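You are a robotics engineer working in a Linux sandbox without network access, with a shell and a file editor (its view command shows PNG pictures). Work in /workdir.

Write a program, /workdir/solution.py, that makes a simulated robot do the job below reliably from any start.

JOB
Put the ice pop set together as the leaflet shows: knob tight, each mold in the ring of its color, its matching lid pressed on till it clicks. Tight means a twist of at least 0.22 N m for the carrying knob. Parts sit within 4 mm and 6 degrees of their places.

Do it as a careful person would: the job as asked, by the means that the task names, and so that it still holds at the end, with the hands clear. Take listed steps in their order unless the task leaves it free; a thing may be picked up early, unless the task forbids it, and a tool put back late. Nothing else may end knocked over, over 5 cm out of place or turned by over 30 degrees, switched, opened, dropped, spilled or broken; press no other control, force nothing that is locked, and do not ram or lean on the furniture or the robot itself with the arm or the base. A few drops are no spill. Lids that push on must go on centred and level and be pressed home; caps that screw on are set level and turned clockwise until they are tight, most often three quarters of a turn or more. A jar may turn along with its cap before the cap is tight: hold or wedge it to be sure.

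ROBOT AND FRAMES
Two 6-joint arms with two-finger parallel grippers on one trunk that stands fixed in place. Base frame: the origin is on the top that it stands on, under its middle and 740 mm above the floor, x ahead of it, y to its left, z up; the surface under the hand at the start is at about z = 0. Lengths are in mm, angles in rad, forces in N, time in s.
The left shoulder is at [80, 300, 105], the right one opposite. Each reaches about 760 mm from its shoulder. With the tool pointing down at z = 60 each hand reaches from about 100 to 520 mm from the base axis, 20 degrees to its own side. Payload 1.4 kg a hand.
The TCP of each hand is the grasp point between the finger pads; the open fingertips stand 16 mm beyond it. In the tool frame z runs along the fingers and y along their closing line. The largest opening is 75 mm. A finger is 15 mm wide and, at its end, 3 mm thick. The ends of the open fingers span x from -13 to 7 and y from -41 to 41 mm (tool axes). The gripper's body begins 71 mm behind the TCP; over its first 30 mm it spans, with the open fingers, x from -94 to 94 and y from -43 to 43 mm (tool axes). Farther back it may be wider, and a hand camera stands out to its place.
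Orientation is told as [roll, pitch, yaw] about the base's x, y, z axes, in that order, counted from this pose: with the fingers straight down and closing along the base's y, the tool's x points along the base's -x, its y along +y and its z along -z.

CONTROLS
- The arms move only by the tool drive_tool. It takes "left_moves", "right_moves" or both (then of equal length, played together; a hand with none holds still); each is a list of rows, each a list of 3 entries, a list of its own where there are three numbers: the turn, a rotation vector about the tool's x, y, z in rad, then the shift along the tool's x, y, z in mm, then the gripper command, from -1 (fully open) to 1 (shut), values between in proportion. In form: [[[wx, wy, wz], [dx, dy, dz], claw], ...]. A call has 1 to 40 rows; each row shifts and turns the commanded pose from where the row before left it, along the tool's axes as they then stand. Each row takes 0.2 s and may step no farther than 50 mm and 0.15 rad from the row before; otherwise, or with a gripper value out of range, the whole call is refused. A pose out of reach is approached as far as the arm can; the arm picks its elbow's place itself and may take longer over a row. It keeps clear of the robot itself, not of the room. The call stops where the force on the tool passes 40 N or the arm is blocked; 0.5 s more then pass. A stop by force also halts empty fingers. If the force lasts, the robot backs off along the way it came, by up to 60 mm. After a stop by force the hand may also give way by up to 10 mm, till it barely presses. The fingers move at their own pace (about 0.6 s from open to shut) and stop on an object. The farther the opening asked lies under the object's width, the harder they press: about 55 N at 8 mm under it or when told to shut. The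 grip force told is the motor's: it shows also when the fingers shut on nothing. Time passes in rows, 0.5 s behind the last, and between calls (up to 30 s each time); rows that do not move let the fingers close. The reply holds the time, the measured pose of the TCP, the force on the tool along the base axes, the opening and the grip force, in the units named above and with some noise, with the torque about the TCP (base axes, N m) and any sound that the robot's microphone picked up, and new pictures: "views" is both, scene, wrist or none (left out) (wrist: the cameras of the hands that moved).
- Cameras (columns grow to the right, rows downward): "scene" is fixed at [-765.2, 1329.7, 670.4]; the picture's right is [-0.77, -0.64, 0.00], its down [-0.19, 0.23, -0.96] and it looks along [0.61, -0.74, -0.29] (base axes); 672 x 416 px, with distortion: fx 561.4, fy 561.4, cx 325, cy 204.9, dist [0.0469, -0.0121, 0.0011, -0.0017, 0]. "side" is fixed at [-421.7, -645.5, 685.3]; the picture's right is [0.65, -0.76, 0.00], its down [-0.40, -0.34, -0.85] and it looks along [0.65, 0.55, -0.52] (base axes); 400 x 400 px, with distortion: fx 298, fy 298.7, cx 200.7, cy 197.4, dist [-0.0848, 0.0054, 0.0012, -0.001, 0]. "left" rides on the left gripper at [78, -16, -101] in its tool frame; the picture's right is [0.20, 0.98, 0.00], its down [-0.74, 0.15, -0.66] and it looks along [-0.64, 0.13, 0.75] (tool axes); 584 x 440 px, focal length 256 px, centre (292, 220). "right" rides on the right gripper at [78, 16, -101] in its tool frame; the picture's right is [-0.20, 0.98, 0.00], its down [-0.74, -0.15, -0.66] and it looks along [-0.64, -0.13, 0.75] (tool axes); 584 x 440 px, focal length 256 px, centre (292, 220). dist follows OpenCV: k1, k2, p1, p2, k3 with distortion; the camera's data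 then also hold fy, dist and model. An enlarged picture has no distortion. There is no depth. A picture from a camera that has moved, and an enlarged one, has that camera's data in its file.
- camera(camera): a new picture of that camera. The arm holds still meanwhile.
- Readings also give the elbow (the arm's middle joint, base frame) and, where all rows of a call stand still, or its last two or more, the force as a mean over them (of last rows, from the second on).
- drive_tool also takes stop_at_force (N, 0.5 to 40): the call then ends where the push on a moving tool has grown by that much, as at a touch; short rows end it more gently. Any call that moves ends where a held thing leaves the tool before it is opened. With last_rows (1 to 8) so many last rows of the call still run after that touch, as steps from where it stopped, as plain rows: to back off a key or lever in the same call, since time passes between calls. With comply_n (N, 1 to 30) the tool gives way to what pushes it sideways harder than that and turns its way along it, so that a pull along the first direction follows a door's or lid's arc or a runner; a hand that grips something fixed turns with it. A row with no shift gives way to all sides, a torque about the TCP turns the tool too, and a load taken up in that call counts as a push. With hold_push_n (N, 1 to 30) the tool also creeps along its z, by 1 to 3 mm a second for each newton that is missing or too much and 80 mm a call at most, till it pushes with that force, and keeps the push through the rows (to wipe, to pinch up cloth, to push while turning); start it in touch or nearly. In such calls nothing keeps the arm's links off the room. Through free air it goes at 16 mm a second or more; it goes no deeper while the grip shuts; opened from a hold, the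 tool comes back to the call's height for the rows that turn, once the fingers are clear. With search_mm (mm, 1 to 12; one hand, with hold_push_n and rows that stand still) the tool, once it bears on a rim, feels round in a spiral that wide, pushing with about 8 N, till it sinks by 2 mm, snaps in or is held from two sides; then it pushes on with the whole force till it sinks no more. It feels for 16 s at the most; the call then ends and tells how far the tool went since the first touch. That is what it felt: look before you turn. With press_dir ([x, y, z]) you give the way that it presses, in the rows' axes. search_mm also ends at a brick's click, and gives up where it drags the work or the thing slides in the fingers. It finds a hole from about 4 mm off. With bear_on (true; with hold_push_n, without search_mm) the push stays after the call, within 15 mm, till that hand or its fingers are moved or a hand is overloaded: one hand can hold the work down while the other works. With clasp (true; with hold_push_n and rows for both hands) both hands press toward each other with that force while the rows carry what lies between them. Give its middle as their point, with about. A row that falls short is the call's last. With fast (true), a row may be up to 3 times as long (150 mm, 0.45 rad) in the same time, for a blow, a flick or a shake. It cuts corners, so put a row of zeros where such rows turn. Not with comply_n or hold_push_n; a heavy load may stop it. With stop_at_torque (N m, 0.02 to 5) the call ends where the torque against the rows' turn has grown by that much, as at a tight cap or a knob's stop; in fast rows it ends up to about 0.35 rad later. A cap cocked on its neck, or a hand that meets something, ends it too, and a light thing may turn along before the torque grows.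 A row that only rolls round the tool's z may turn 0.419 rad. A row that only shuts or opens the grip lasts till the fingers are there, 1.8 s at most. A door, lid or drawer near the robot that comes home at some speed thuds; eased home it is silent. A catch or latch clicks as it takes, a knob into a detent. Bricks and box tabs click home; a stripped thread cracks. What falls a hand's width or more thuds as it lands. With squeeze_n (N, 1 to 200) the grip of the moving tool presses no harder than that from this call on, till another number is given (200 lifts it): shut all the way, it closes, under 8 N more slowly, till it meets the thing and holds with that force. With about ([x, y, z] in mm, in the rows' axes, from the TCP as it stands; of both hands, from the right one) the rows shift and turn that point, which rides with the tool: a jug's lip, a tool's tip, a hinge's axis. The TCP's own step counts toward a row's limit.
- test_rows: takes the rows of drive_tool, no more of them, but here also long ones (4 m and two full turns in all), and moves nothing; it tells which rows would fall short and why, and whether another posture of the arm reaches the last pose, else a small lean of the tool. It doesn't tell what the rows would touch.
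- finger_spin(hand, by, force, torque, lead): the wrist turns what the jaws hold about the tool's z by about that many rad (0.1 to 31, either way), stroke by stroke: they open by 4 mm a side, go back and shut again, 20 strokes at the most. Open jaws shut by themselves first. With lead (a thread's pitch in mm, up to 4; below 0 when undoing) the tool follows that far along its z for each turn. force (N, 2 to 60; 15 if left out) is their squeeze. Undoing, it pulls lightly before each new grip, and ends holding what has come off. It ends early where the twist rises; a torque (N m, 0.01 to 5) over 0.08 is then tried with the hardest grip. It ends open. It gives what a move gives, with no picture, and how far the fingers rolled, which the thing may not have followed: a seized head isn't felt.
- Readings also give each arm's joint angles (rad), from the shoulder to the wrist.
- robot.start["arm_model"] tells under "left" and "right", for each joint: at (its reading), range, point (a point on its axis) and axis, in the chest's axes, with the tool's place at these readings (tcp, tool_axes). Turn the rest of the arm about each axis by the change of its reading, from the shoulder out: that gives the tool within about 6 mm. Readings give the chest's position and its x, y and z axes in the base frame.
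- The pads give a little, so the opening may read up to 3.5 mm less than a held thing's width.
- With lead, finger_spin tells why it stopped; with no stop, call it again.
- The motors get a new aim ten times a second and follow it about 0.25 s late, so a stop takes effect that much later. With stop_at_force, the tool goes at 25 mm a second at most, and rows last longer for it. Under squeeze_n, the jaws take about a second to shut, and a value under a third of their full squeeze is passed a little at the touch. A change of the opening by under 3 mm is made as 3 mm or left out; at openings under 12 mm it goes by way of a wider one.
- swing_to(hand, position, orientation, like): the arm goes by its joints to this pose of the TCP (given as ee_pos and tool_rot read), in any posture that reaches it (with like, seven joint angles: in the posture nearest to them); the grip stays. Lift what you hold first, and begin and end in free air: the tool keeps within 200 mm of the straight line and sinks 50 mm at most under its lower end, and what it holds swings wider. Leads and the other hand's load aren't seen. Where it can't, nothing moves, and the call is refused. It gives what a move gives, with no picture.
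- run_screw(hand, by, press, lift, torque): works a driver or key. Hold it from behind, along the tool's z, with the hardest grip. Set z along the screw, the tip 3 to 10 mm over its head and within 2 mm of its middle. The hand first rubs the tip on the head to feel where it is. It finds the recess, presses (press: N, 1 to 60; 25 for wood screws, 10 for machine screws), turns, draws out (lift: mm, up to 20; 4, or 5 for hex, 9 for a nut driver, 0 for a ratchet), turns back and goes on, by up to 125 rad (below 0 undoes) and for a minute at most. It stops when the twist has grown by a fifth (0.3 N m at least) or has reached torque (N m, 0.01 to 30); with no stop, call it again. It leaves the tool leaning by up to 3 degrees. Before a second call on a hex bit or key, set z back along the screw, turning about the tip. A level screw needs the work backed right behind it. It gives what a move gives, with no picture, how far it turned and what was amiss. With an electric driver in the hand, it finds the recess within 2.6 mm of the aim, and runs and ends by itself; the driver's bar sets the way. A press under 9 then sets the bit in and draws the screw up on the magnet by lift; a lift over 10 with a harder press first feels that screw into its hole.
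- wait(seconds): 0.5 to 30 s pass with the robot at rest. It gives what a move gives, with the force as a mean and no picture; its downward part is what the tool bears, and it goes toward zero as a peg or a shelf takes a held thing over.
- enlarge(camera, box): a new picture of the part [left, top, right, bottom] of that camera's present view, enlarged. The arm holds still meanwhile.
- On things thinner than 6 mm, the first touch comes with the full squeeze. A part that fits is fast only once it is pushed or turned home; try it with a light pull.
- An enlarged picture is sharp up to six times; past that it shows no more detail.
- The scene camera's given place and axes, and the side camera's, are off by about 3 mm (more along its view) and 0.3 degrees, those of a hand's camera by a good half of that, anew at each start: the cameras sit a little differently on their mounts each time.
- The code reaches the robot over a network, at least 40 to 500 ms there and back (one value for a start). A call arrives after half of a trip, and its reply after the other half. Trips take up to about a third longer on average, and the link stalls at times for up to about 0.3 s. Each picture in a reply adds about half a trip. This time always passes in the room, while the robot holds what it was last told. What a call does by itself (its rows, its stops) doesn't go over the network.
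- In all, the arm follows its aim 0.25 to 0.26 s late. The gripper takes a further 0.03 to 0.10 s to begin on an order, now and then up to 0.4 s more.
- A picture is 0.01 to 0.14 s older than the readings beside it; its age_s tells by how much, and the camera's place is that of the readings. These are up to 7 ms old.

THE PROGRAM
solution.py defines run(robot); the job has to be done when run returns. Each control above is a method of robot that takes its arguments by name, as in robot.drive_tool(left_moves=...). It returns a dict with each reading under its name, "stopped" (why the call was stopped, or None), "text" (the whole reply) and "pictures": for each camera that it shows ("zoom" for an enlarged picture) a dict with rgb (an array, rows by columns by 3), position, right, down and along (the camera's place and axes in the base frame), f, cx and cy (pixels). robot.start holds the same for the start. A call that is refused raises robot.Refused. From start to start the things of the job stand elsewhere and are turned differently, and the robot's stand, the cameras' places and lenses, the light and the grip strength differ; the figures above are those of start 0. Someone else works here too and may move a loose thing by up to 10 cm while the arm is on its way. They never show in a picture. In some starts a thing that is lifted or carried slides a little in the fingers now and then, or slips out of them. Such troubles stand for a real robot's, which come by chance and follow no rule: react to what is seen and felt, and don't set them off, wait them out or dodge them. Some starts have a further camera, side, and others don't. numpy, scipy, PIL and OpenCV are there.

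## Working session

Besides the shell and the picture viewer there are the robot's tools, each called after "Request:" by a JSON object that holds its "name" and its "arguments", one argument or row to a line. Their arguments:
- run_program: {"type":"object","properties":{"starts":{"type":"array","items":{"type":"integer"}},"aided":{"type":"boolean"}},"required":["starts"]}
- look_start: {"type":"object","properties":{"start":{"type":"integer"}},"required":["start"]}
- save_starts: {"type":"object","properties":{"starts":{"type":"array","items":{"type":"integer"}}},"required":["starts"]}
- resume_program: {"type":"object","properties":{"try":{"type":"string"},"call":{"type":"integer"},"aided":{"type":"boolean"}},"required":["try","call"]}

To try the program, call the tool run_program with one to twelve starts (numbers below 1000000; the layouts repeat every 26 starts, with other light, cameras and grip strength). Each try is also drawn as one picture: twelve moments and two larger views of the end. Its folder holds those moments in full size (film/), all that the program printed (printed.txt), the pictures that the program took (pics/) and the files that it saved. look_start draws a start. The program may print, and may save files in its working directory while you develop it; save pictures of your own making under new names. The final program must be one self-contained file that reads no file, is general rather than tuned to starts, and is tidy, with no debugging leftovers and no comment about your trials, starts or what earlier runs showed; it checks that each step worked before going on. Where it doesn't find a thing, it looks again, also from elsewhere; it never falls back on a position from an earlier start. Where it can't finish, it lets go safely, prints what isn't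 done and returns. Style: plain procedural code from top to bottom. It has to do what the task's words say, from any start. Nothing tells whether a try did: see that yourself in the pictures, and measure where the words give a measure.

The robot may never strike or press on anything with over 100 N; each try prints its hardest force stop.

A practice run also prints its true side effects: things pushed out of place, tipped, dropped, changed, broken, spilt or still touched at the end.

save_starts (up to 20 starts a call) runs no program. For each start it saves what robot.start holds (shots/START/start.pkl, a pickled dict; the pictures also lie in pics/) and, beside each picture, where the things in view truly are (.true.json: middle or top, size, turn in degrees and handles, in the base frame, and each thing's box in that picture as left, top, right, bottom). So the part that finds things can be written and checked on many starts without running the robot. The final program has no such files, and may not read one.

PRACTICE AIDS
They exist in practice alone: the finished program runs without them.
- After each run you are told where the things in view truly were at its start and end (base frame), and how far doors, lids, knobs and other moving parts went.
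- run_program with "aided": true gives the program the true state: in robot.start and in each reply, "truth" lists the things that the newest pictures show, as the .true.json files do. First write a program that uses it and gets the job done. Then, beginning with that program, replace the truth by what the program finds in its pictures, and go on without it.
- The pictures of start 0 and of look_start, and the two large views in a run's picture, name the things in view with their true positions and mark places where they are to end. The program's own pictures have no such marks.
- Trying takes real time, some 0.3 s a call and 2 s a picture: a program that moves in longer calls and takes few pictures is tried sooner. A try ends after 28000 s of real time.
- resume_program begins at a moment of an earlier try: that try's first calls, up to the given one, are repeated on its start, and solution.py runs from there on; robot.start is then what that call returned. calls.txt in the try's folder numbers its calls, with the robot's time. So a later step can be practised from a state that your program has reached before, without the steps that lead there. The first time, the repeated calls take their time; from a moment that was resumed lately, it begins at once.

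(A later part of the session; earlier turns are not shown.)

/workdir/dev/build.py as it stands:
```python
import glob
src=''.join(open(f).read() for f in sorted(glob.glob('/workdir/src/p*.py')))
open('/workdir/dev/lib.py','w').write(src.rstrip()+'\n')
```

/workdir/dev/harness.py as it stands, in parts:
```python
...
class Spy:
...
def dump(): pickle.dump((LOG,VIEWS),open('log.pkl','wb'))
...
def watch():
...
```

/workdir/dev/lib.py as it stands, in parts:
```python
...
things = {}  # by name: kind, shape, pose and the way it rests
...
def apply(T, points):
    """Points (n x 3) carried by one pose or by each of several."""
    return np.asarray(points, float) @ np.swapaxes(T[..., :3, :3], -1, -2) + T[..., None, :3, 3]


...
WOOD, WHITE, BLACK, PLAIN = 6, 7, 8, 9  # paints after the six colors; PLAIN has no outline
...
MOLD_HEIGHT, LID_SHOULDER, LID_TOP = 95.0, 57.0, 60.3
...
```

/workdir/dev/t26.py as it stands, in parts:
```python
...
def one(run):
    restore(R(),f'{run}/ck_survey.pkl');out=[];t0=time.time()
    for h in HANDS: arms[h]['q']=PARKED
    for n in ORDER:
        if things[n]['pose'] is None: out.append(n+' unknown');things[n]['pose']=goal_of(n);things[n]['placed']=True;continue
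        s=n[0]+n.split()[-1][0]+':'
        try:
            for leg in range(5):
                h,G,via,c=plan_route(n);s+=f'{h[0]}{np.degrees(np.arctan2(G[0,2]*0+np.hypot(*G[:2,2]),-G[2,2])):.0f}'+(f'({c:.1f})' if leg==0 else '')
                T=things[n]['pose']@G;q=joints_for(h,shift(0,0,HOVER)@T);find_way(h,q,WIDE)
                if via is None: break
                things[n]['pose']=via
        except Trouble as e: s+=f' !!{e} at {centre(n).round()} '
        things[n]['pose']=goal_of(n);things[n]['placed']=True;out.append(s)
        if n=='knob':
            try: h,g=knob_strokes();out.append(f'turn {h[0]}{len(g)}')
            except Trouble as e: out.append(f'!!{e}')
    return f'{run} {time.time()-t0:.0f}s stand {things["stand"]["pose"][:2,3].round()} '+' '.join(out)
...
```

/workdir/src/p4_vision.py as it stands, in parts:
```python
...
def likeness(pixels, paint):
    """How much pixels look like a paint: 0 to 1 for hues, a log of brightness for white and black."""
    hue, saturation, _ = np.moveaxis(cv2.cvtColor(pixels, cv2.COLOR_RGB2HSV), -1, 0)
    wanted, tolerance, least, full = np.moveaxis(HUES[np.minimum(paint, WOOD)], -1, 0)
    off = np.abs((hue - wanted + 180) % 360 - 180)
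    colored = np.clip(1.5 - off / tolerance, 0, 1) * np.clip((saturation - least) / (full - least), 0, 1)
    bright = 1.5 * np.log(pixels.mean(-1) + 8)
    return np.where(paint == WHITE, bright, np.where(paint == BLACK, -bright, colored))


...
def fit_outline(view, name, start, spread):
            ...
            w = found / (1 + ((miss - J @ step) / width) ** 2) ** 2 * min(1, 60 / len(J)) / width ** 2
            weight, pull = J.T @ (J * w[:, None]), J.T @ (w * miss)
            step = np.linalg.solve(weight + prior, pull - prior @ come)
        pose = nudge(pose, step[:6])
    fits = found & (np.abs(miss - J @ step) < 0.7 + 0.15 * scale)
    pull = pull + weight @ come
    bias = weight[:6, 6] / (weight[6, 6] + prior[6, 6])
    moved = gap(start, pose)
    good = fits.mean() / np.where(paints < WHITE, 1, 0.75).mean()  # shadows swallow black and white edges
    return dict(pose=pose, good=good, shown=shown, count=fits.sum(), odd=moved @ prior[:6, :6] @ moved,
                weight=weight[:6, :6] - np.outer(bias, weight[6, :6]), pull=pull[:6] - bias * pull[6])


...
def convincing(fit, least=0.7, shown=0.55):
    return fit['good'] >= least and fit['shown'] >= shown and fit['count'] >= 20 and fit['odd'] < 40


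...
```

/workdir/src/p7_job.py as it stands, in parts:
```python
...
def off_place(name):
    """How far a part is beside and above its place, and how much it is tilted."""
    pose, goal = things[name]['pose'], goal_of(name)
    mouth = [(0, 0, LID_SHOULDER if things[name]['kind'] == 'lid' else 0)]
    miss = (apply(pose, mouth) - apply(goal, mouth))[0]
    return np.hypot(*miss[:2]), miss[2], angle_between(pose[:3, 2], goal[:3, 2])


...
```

```bash
cd /workdir && sed -i 's/h,G,via,c=plan_route(n)/c=0;h,G,via=plan_route(n)/' dev/t26.py; python dev/rp.py 023_start4 221 101 162 166 285 289 2>&1 | cut -c1-600
```

```text
[34, 40, 42, 45, 48, 52, 54, 59, 61, 64, 66, 70, 74, 80, 82, 88, 92, 98, 101, 104, 106, 110, 112, 125, 127, 133, 135, 138, 145, 149, 153, 160, 162, 166, 170, 174, 178, 192, 194, 199, 201, 204, 210, 214, 216, 221, 222, 225, 231, 233, 239, 241, 244, 246, 250, 252, 266, 268, 273, 275, 278, 285, 289, 293, 300, 302, 306, 310, 314]
221 right yellow lid ['yellow lid: g0.61 s0.69 n51 o11 d[ 2.   0.3 -0.6]', 'yellow lid: g0.61 s0.70 n51 o0 d[ 2.4  0.6 -0.7]', 'yellow lid: g0.61 s0.71 n51 o4 d[2.7 0.6 8.1]', 'yellow lid: g0.64 s0.71 n55 o6 d[ 2.3  0.9 -9.7]', 'yellow lid: g0.63 s0.70 n53 o5 d[ 6.7 19.6 -1.9]', 'yellow lid: g0.61 s0.71 n51 o4 d[ -1.8 -17.6  -4.6]', 'yellow lid: g0.04 s0.77 n4 o0 d[ 1.3 -4.1 -0.5]', 'yellow lid: g0.24 s0.66 n24 o1 d[ 1.2  8.1 -3.7]', 'yellow lid: g0.33 s0.68 n21 o2 d[ -2.3 -10.9  -4.2]', 'holder: g0.90 s0.54 n80 o15 d[ 1.7 -0.6  0.1]']
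   stand [ 339.12 -167.43    0.41] 90.7 tilt 0.09 {'carrier': ([-0.0, -0.1, 0.1], 0.1), 'red mold': ([0.7, 0.1, -0.6], 0.1), 'orange mold': ([-0.4, -0.5, 0.1], 0.0), 'yellow mold': ([-0.4, -1.4, -0.2], 0.1), 'red lid': ([0.4, -0.3, 0.2], 0.2), 'orange lid': ([0.5, 0.1, -0.4], 0.3), 'yellow lid': ([-150.3, 167.8, 24.0], 4.2)}
101 right red lid ['red lid: g0.74 s0.39 n17 o0 d[-0.1  0.1  0. ]', 'red lid: g0.74 s0.39 n17 o0 d[-0.1  0.4  0.1]', 'red lid: g0.84 s0.33 n16 o1 d[-0.1  0.5  3.5]', 'red lid: g0.65 s0.43 n17 o1 d[-0.2 -1.1 -3. ]', 'red lid: g0.72 s0.43 n18 o1 d[-0.5 -5.4  0.6]', 'red lid: g0.53 s0.35 n10 o0 d[-0.4  0.3  2. ]', 'red lid: g0.62 s0.43 n20 o3 d[ -0.9 -14.4  -3.6]', 'stand: g0.88 s0.09 n29 o0 d[ 0.6 -1.4  0. ]', 'carrier: g1.18 s0.27 n108 o0 d[ 0.2 -1.  -0.5]', 'holder: g0.98 s0.41 n45 o1 d[ 0.9 -0.3 -0.4]', 'orange mold: g0.91 s1.00 n58 o1 d[ 0.1  0.2 -0.4]', 'orange lid: g0.88 s0.80 n63 o0 d[ 0.
   stand [ 338.78 -167.42    0.34] 90.5 tilt 0.09 {'carrier': ([-0.1, -0.2, 0.1], 0.1), 'red mold': ([0.9, -0.0, -0.5], 0.1), 'red lid': ([-0.4, -0.8, 64.9], 0.4)}
162 left orange lid ['orange lid: g0.07 s0.43 n5 o0 d[ 0.   0.1 -0.1]', 'orange lid: g0.65 s0.40 n44 o2 d[ 2.1 -5.4  3.5]', 'orange lid: g0.07 s0.44 n5 o3 d[1.1 1.2 6.5]', 'orange lid: g0.66 s0.40 n45 o3 d[ 1.7 -5.  -5.4]', 'orange lid: g0.34 s0.43 n23 o2 d[ 6.5 -5.2  1.6]', 'orange lid: g0.67 s0.41 n46 o6 d[-10.7   7.6   0.5]', 'orange lid: g0.03 s0.63 n3 o0 d[-2.2  1.  -2.1]', 'orange lid: g0.52 s0.45 n41 o6 d[ 10.  -14.2  -1.4]', 'orange lid: g0.44 s0.38 n22 o1 d[-0.9 -1.3  2.9]', 'carrier: g1.33 s0.03 n15 o0 d[1.3 0.4 0.2]', 'orange mold: g0.89 s0.25 n25 o1 d[0.1 2.1 0.8]', 'red lid: g0.82
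   stand [ 339.32 -165.89    0.42] 91.3 tilt 0.09 {'carrier': ([-0.0, -0.2, 0.1], 0.1), 'red mold': ([0.7, -0.2, -0.5], 0.1), 'orange mold': ([-0.5, -0.6, 0.1], 0.0), 'red lid': ([0.7, -0.2, -0.5], 0.3), 'orange lid': ([-0.0, -4.2, 70.8], 0.7)}
166 left orange lid ['orange lid: g0.05 s0.23 n2 o0 d[-0.4  0.3 -0.4]', 'orange lid: g0.74 s0.23 n28 o2 d[ 4.  -7.2  3.6]', 'orange lid: g0.07 s0.18 n2 o2 d[ 4.8 -2.1  5.4]', 'orange lid: g0.70 s0.23 n26 o3 d[ 6.9 -7.4 -4.4]', 'orange lid: g0.47 s0.23 n19 o5 d[ 12.8 -14.9  -0.3]', 'orange lid: g0.67 s0.23 n24 o2 d[-5.4  5.1  1.9]', 'orange lid: g0.12 s0.16 n3 o0 d[-2.7  0.5 -1.7]', 'orange lid: g0.27 s0.25 n12 o2 d[-0.8 -1.3  4.1]', 'orange lid: g0.50 s0.19 n13 o1 d[1.9 0.8 2.7]', 'carrier: g1.09 s0.15 n55 o0 d[ 0.4  0.8 -0.1]', 'orange mold: g0.95 s0.14 n18 o1 d[-0.1  0.8 -0.7]', 'red lid: g0
   stand [ 340.06 -166.73    0.42] 90.8 tilt 0.09 {'carrier': ([-0.0, -0.2, 0.1], 0.1), 'red mold': ([0.7, -0.2, -0.5], 0.1), 'orange mold': ([-0.5, -0.6, 0.1], 0.0), 'red lid': ([0.7, -0.2, -0.5], 0.2), 'orange lid': ([-2.5, -0.4, 15.2], 0.2)}
285 right purple mold ['purple mold: g0.36 s0.43 n21 o0 d[-0.1 -0.3  0.1]', 'purple mold: g0.97 s0.29 n39 o1 d[-9.  -3.2  1.9]', 'stand: g0.97 s0.40 n124 o0 d[-0.2 -0.2 -0. ]', 'carrier: g0.88 s0.54 n156 o0 d[-0.  -0.  -0.1]', 'yellow mold: g0.73 s0.15 n11 o0 d[-0.  -0.1  0. ]', 'red lid: g0.66 s0.27 n27 o0 d[ 0.  -0.1 -0.1]', 'orange lid: g0.90 s0.25 n28 o1 d[-0.  -0.3  0.1]', 'holder: g0.99 s0.43 n69 o1 d[-0.2  0.  -0.2]']
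   stand [ 338.93 -167.35    0.44] 90.7 tilt 0.06 {'carrier': ([-0.1, -0.2, 0.1], 0.1), 'red mold': ([0.7, -0.2, -0.8], 0.1), 'orange mold': ([-0.3, -0.8, -0.0], 0.1), 'yellow mold': ([-0.4, -1.4, -0.2], 0.2), 'red lid': ([0.3, 0.1, 0.3], 0.3), 'orange lid': ([0.7, 0.3, -0.3], 0.3), 'yellow lid': ([0.0, 0.3, -0.4], 0.4), 'purple mold': ([-4.1, -0.7, 0.7], 4.6)}
289 right None ['stand: g0.85 s0.23 n68 o1 d[ 0.8 -1.5  0.1]', 'carrier: g0.80 s0.64 n180 o0 d[-0.2 -0.1 -0. ]', 'red mold: g0.81 s0.22 n17 o0 d[ 0.  -0.2 -0. ]', 'orange mold: g0.69 s0.18 n11 o0 d[-0.  -0.1 -0. ]', 'yellow mold: g0.95 s0.25 n21 o0 d[ 0.   0.1 -0. ]', 'red lid: g0.95 s0.49 n52 o1 d[ 0.2 -0.3  0.1]', 'orange lid: g0.87 s0.51 n46 o0 d[ 0.1 -0.2  0. ]', 'yellow lid: g0.79 s0.19 n15 o0 d[0.1 0.1 0.2]', 'holder: g0.96 s0.42 n66 o5 d[ 1.1 -1.1 -0.3]', 'purple mold: g0.94 s0.57 n60 o2 d[-0.5 -0.7  0.4]']
   stand [ 339.26 -167.86    0.44] 90.5 tilt 0.06 {'carrier': ([-0.1, -0.2, 0.1], 0.1), 'red mold': ([0.7, -0.3, -0.8], 0.1), 'orange mold': ([-0.3, -0.8, -0.0], 0.1), 'yellow mold': ([-0.4, -1.3, -0.3], 0.2), 'red lid': ([0.3, 0.1, 0.3], 0.3), 'orange lid': ([0.6, 0.3, -0.3], 0.3), 'yellow lid': ([-0.0, 0.2, -0.4], 0.4)}
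```

View /workdir/v/m.png

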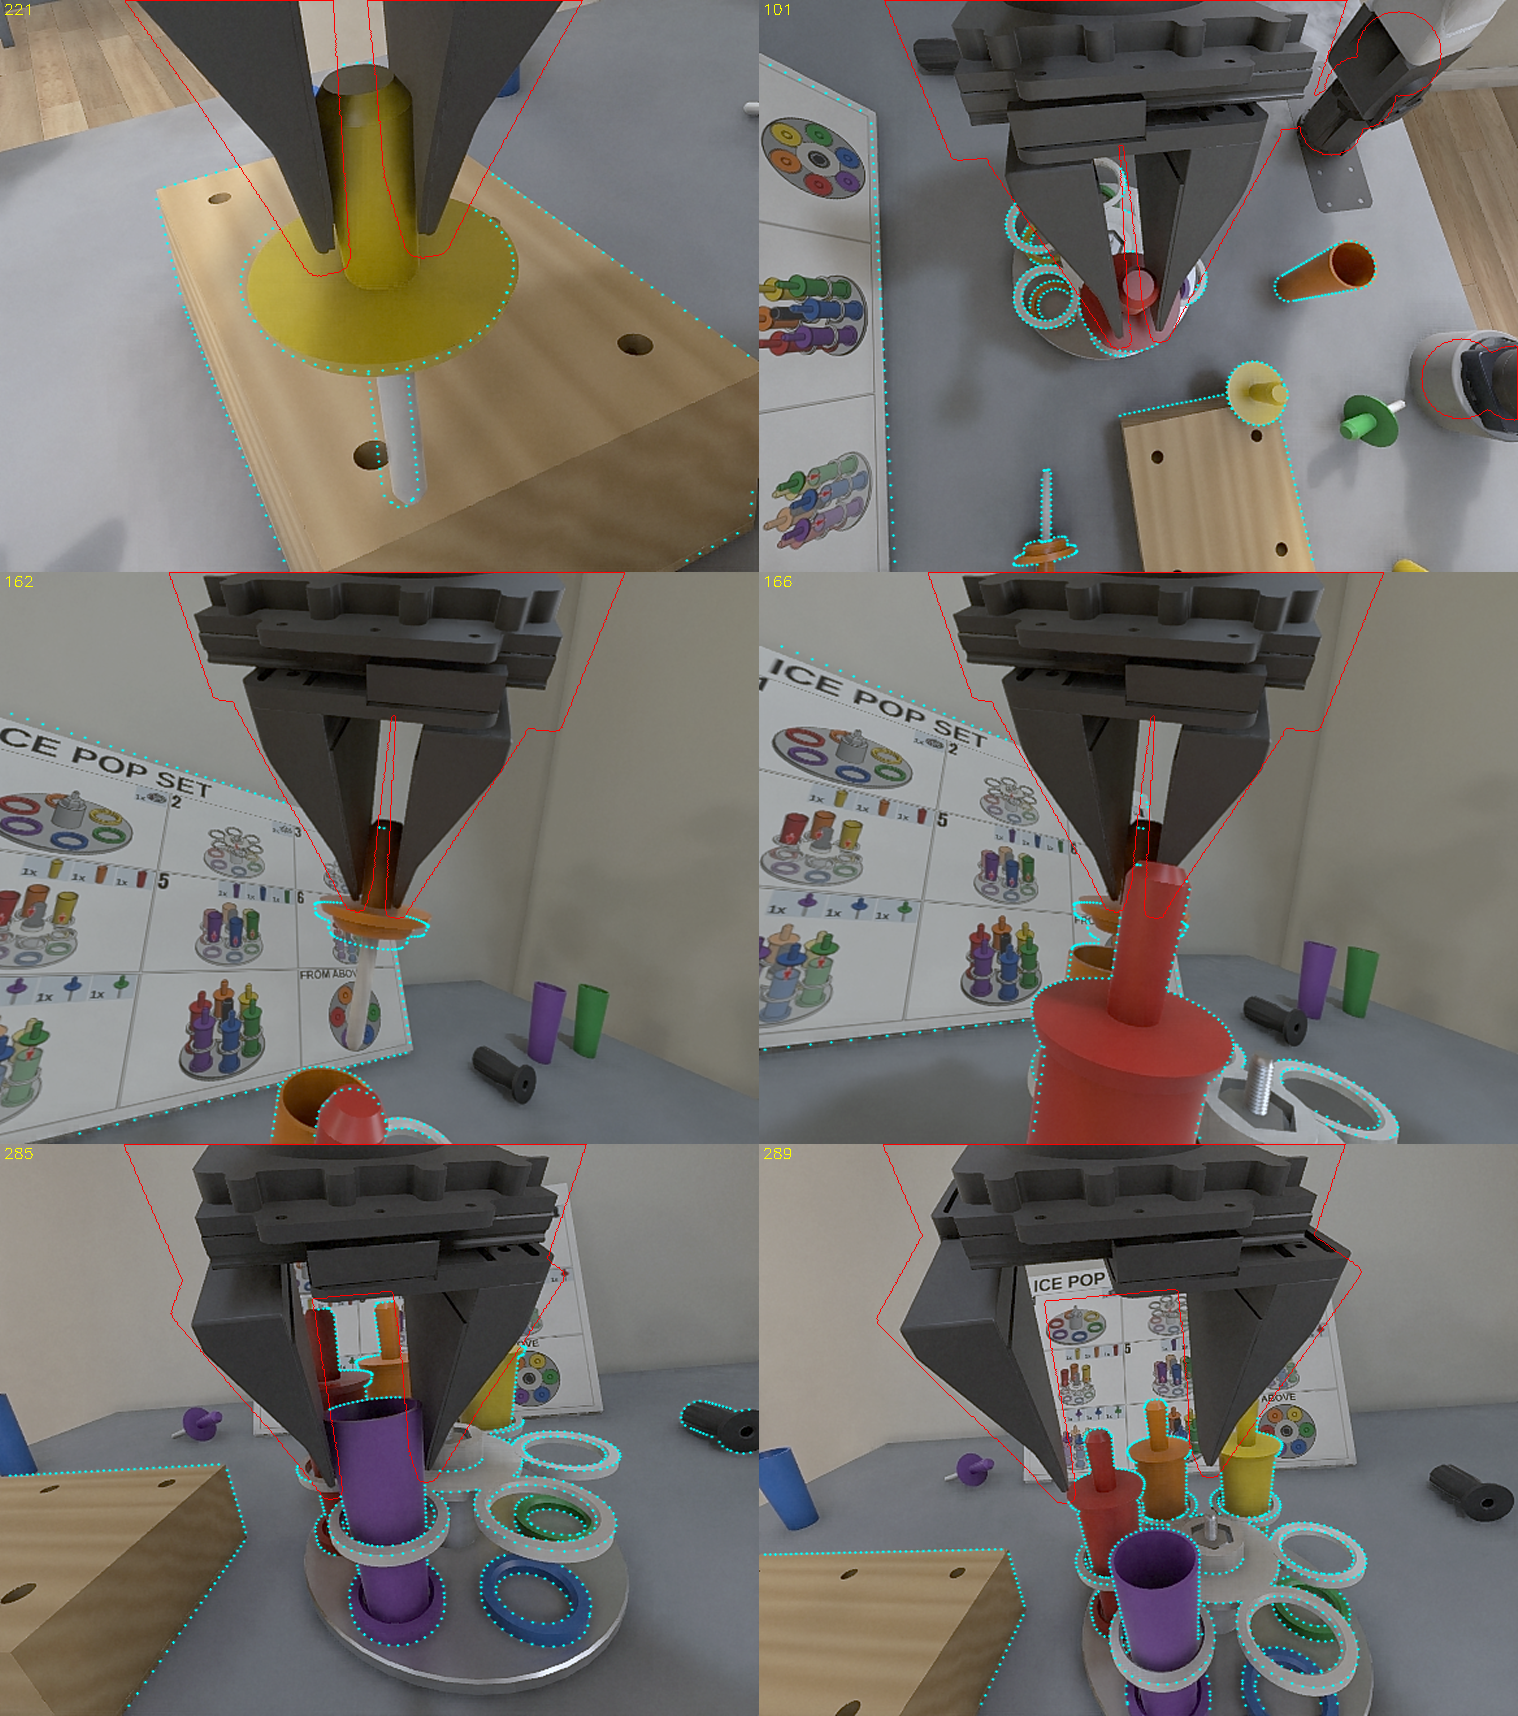

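```bash
cd /workdir && python - <<'E'
p='src/p4_vision.py';s=open(p).read()
s=s.replace("""    return np.where(paint == WHITE, bright, np.where(paint == BLACK, -bright, colored))
""","""    return np.where(paint == WHITE, bright - 1.5 * saturation, np.where(paint == BLACK, -bright, colored))
""")
s=s.replace("""    good = fits.mean() / np.where(paints < WHITE, 1, 0.75).mean()  # shadows swallow black and white edges
""","""    faint = paints >= WHITE  # shadows and pale grounds swallow black and white edges
    good = np.where(faint, 0.3, 1) @ fits / np.where(faint, 0.3 * 0.75, 1).sum()
""")
s=s.replace("fit['count'] >= 20","fit['count'] >= 16")
open(p,'w').write(s)
p='src/p7_job.py';s=open(p).read()
s=s.replace("""    mouth = [(0, 0, LID_SHOULDER if things[name]['kind'] == 'lid' else 0)]
    miss = (apply(pose, mouth) - apply(goal, mouth))[0]
""","""    middle = [(0, 0, 0 if name == 'carrier' else LID_SHOULDER)]
    miss = (apply(pose, middle) - apply(goal, middle))[0]
""")
open(p,'w').write(s)
E
python dev/build.py; python dev/rp.py 023_start4 221 101 162 166 170 2>&1 | cut -c1-200; export OMP_NUM_THREADS=1; python dev/t23.py
cat > dev/full.py <<'E'
import sys; sys.path.insert(0,'/workdir/dev')
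from harness import *
def run(robot):
  try:
    watch();lib.run(Spy(robot))
  finally: dump()
E
cp dev/full.py solution.py; df -h /workdir | tail -1; du -sh runs/023_start4
```

```text
[34, 40, 42, 45, 48, 52, 54, 59, 61, 64, 66, 70, 74, 80, 82, 88, 92, 98, 101, 104, 106, 110, 112, 125, 127, 133, 135, 138, 145, 149, 153, 160, 162, 166, 170, 174, 178, 192, 194, 199, 201, 204, 210, 21
221 right yellow lid ['yellow lid: g0.81 s0.70 n76 o13 d[ 2.2  0.1 -0.6]', 'yellow lid: g0.84 s0.70 n77 o0 d[ 2.3  0.3 -0.7]', 'yellow lid: g0.82 s0.70 n76 o5 d[ 2.3 -0.3  8.3]', 'yellow lid: g0.82 s0
   stand [ 339.12 -167.43    0.41] 90.7 tilt 0.09 {'carrier': ([-0.0, -0.1, 0.1], 0.1), 'red mold': ([0.7, 0.1, -0.6], 0.1), 'orange mold': ([-0.4, -0.5, 0.1], 0.0), 'yellow mold': ([-0.4, -1.4, -0.2]
101 right red lid ['red lid: g0.74 s0.39 n17 o0 d[-0.1  0.1  0. ]', 'red lid: g0.74 s0.39 n17 o0 d[-0.1  0.4  0.1]', 'red lid: g0.84 s0.33 n16 o1 d[-0.1  0.5  3.5]', 'stand: g0.88 s0.09 n29 o0 d[ 0.6 
   stand [ 338.76 -167.44    0.34] 90.5 tilt 0.09 {'carrier': ([-0.1, -0.2, 0.1], 0.1), 'red mold': ([0.9, -0.0, -0.5], 0.1), 'red lid': ([-0.5, -0.4, 59.5], 0.1)}
162 left orange lid ['orange lid: g0.07 s0.43 n5 o0 d[ 0.   0.1 -0.1]', 'orange lid: g0.65 s0.40 n44 o2 d[ 2.1 -5.4  3.5]', 'orange lid: g0.04 s0.46 n4 o2 d[ 1.9 -0.7  6. ]', 'orange lid: g0.66 s0.40 
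   stand [ 339.32 -165.89    0.42] 91.3 tilt 0.09 {'carrier': ([-0.0, -0.2, 0.1], 0.1), 'red mold': ([0.7, -0.2, -0.5], 0.1), 'orange mold': ([-0.5, -0.6, 0.1], 0.0), 'red lid': ([0.7, -0.2, -0.5], 0.
166 left orange lid ['orange lid: g0.05 s0.23 n2 o0 d[-0.4  0.3 -0.4]', 'orange lid: g0.74 s0.23 n28 o2 d[ 4.  -7.2  3.6]', 'orange lid: g0.07 s0.18 n2 o2 d[ 4.8 -2.1  5.4]', 'orange lid: g0.70 s0.23 
   stand [ 340.06 -166.73    0.42] 90.8 tilt 0.09 {'carrier': ([-0.0, -0.2, 0.1], 0.1), 'red mold': ([0.7, -0.2, -0.5], 0.1), 'orange mold': ([-0.5, -0.6, 0.1], 0.0), 'red lid': ([0.7, -0.2, -0.5], 0.
170 left orange lid ['orange lid: g0.08 s0.15 n2 o0 d[-0.3  0.2 -0.3]', 'orange lid: g0.47 s0.09 n7 o0 d[ 1.5 -0.9  0.1]', 'orange lid: g0.76 s0.15 n19 o3 d[ 3.6 -6.4 -5.4]', 'orange lid: g0.31 s0.15 
   stand [ 341.22 -164.43    0.41] 91.0 tilt 0.1 {'carrier': ([-0.0, -0.2, 0.1], 0.1), 'red mold': ([0.8, 0.0, -0.5], 0.1), 'orange mold': ([-0.6, -0.6, 0.1], 0.0), 'red lid': ([0.6, -0.5, -0.2], 0.3)
0 bias [ 3.14 -2.6  -0.22] scatter [2.68 1.42 0.43] votes 105 [   0. -680.  755.  535.] [('carrier', [-6.0, 0.0, 1.0], 3), ('orange mold', [-7.0, -2.0, -1.0], 6)]
1 bias [16.91 -2.77 -0.48] scatter [0.29 0.38 0.33] votes 91 [   0. -580.  765.  630.] []
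10 bias [-7.57  2.26 -0.15] scatter [1.01 0.41 0.25] votes 96 [   0.   -775.    749.01  440.  ] []
11 bias [-7.85  0.39 -0.17] scatter [1.26 0.95 0.31] votes 85 [   0.   -475.    858.04  740.  ] []
2 bias [-3.91 -5.82 -0.12] scatter [2.25 1.   0.3 ] votes 97 [   0. -780.  740.  430.] [('knob', 'missing'), ('green mold', [-5.0, -0.0, -1.0], 6), ('purple mold', [-8.0, -2.0, -1.0], 3)]
22 bias [-2.26  5.28 -0.05] scatter [0.59 0.47 0.32] votes 92 [   0. -370.  745.  835.] []
23 bias [-0.33 -0.12 -0.18] scatter [0.53 0.84 0.48] votes 90 [   0. -380.  745.  830.] []
3 bias [-0.32  0.88 -0.16] scatter [2.05 0.72 0.34] votes 80 [   0.   -825.    711.23  385.  ] [('blue mold', [2.0, 33.0, -31.0], 1)]
4 bias [ 3.91 -4.43 -0.13] scatter [1.22 1.08 0.31] votes 99 [   0. -780.  755.  430.] []
5 bias [-6.93  2.71 -0.27] scatter [1.39 1.32 0.28] votes 99 [   0.   -775.    757.86  440.  ] [('orange mold', [5.0, -2.0, -0.0], 3)]
6 bias [-3.82  0.77 -0.03] scatter [0.32 0.65 0.3 ] votes 93 [   0.   -775.    755.41  435.  ] [('knob', 'missing')]
9 bias [ 3.9   1.26 -0.3 ] scatter [0.58 0.28 0.46] votes 100 [   0. -475.  750.  735.] []
/dev/vda        252G  2.5G   79G   4% /
119M	runs/023_start4
```

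```bash
cd /workdir && ls && wc -l src/*.py dev/lib.py && cat dev/full.py && cat dev/build.py && df -h . | tail -1
```

```text
dev
pics
plotlay.py
runs
shots
showtruth.py
solution.py
src
start0
v
   280 src/p1_geometry.py
   180 src/p2_shapes.py
   177 src/p3_motion.py
   358 src/p4_vision.py
   287 src/p5_planning.py
   300 src/p6_handling.py
   245 src/p7_job.py
  1827 dev/lib.py
  3654 total
import sys; sys.path.insert(0,'/workdir/dev')
from harness import *
def run(robot):
  try:
    watch();lib.run(Spy(robot))
  finally: dump()
import glob
src=''.join(open(f).read() for f in sorted(glob.glob('/workdir/src/p*.py')))
open('/workdir/dev/lib.py','w').write(src.rstrip()+'\n')
/dev/vda        252G  2.5G   79G   4% /
```

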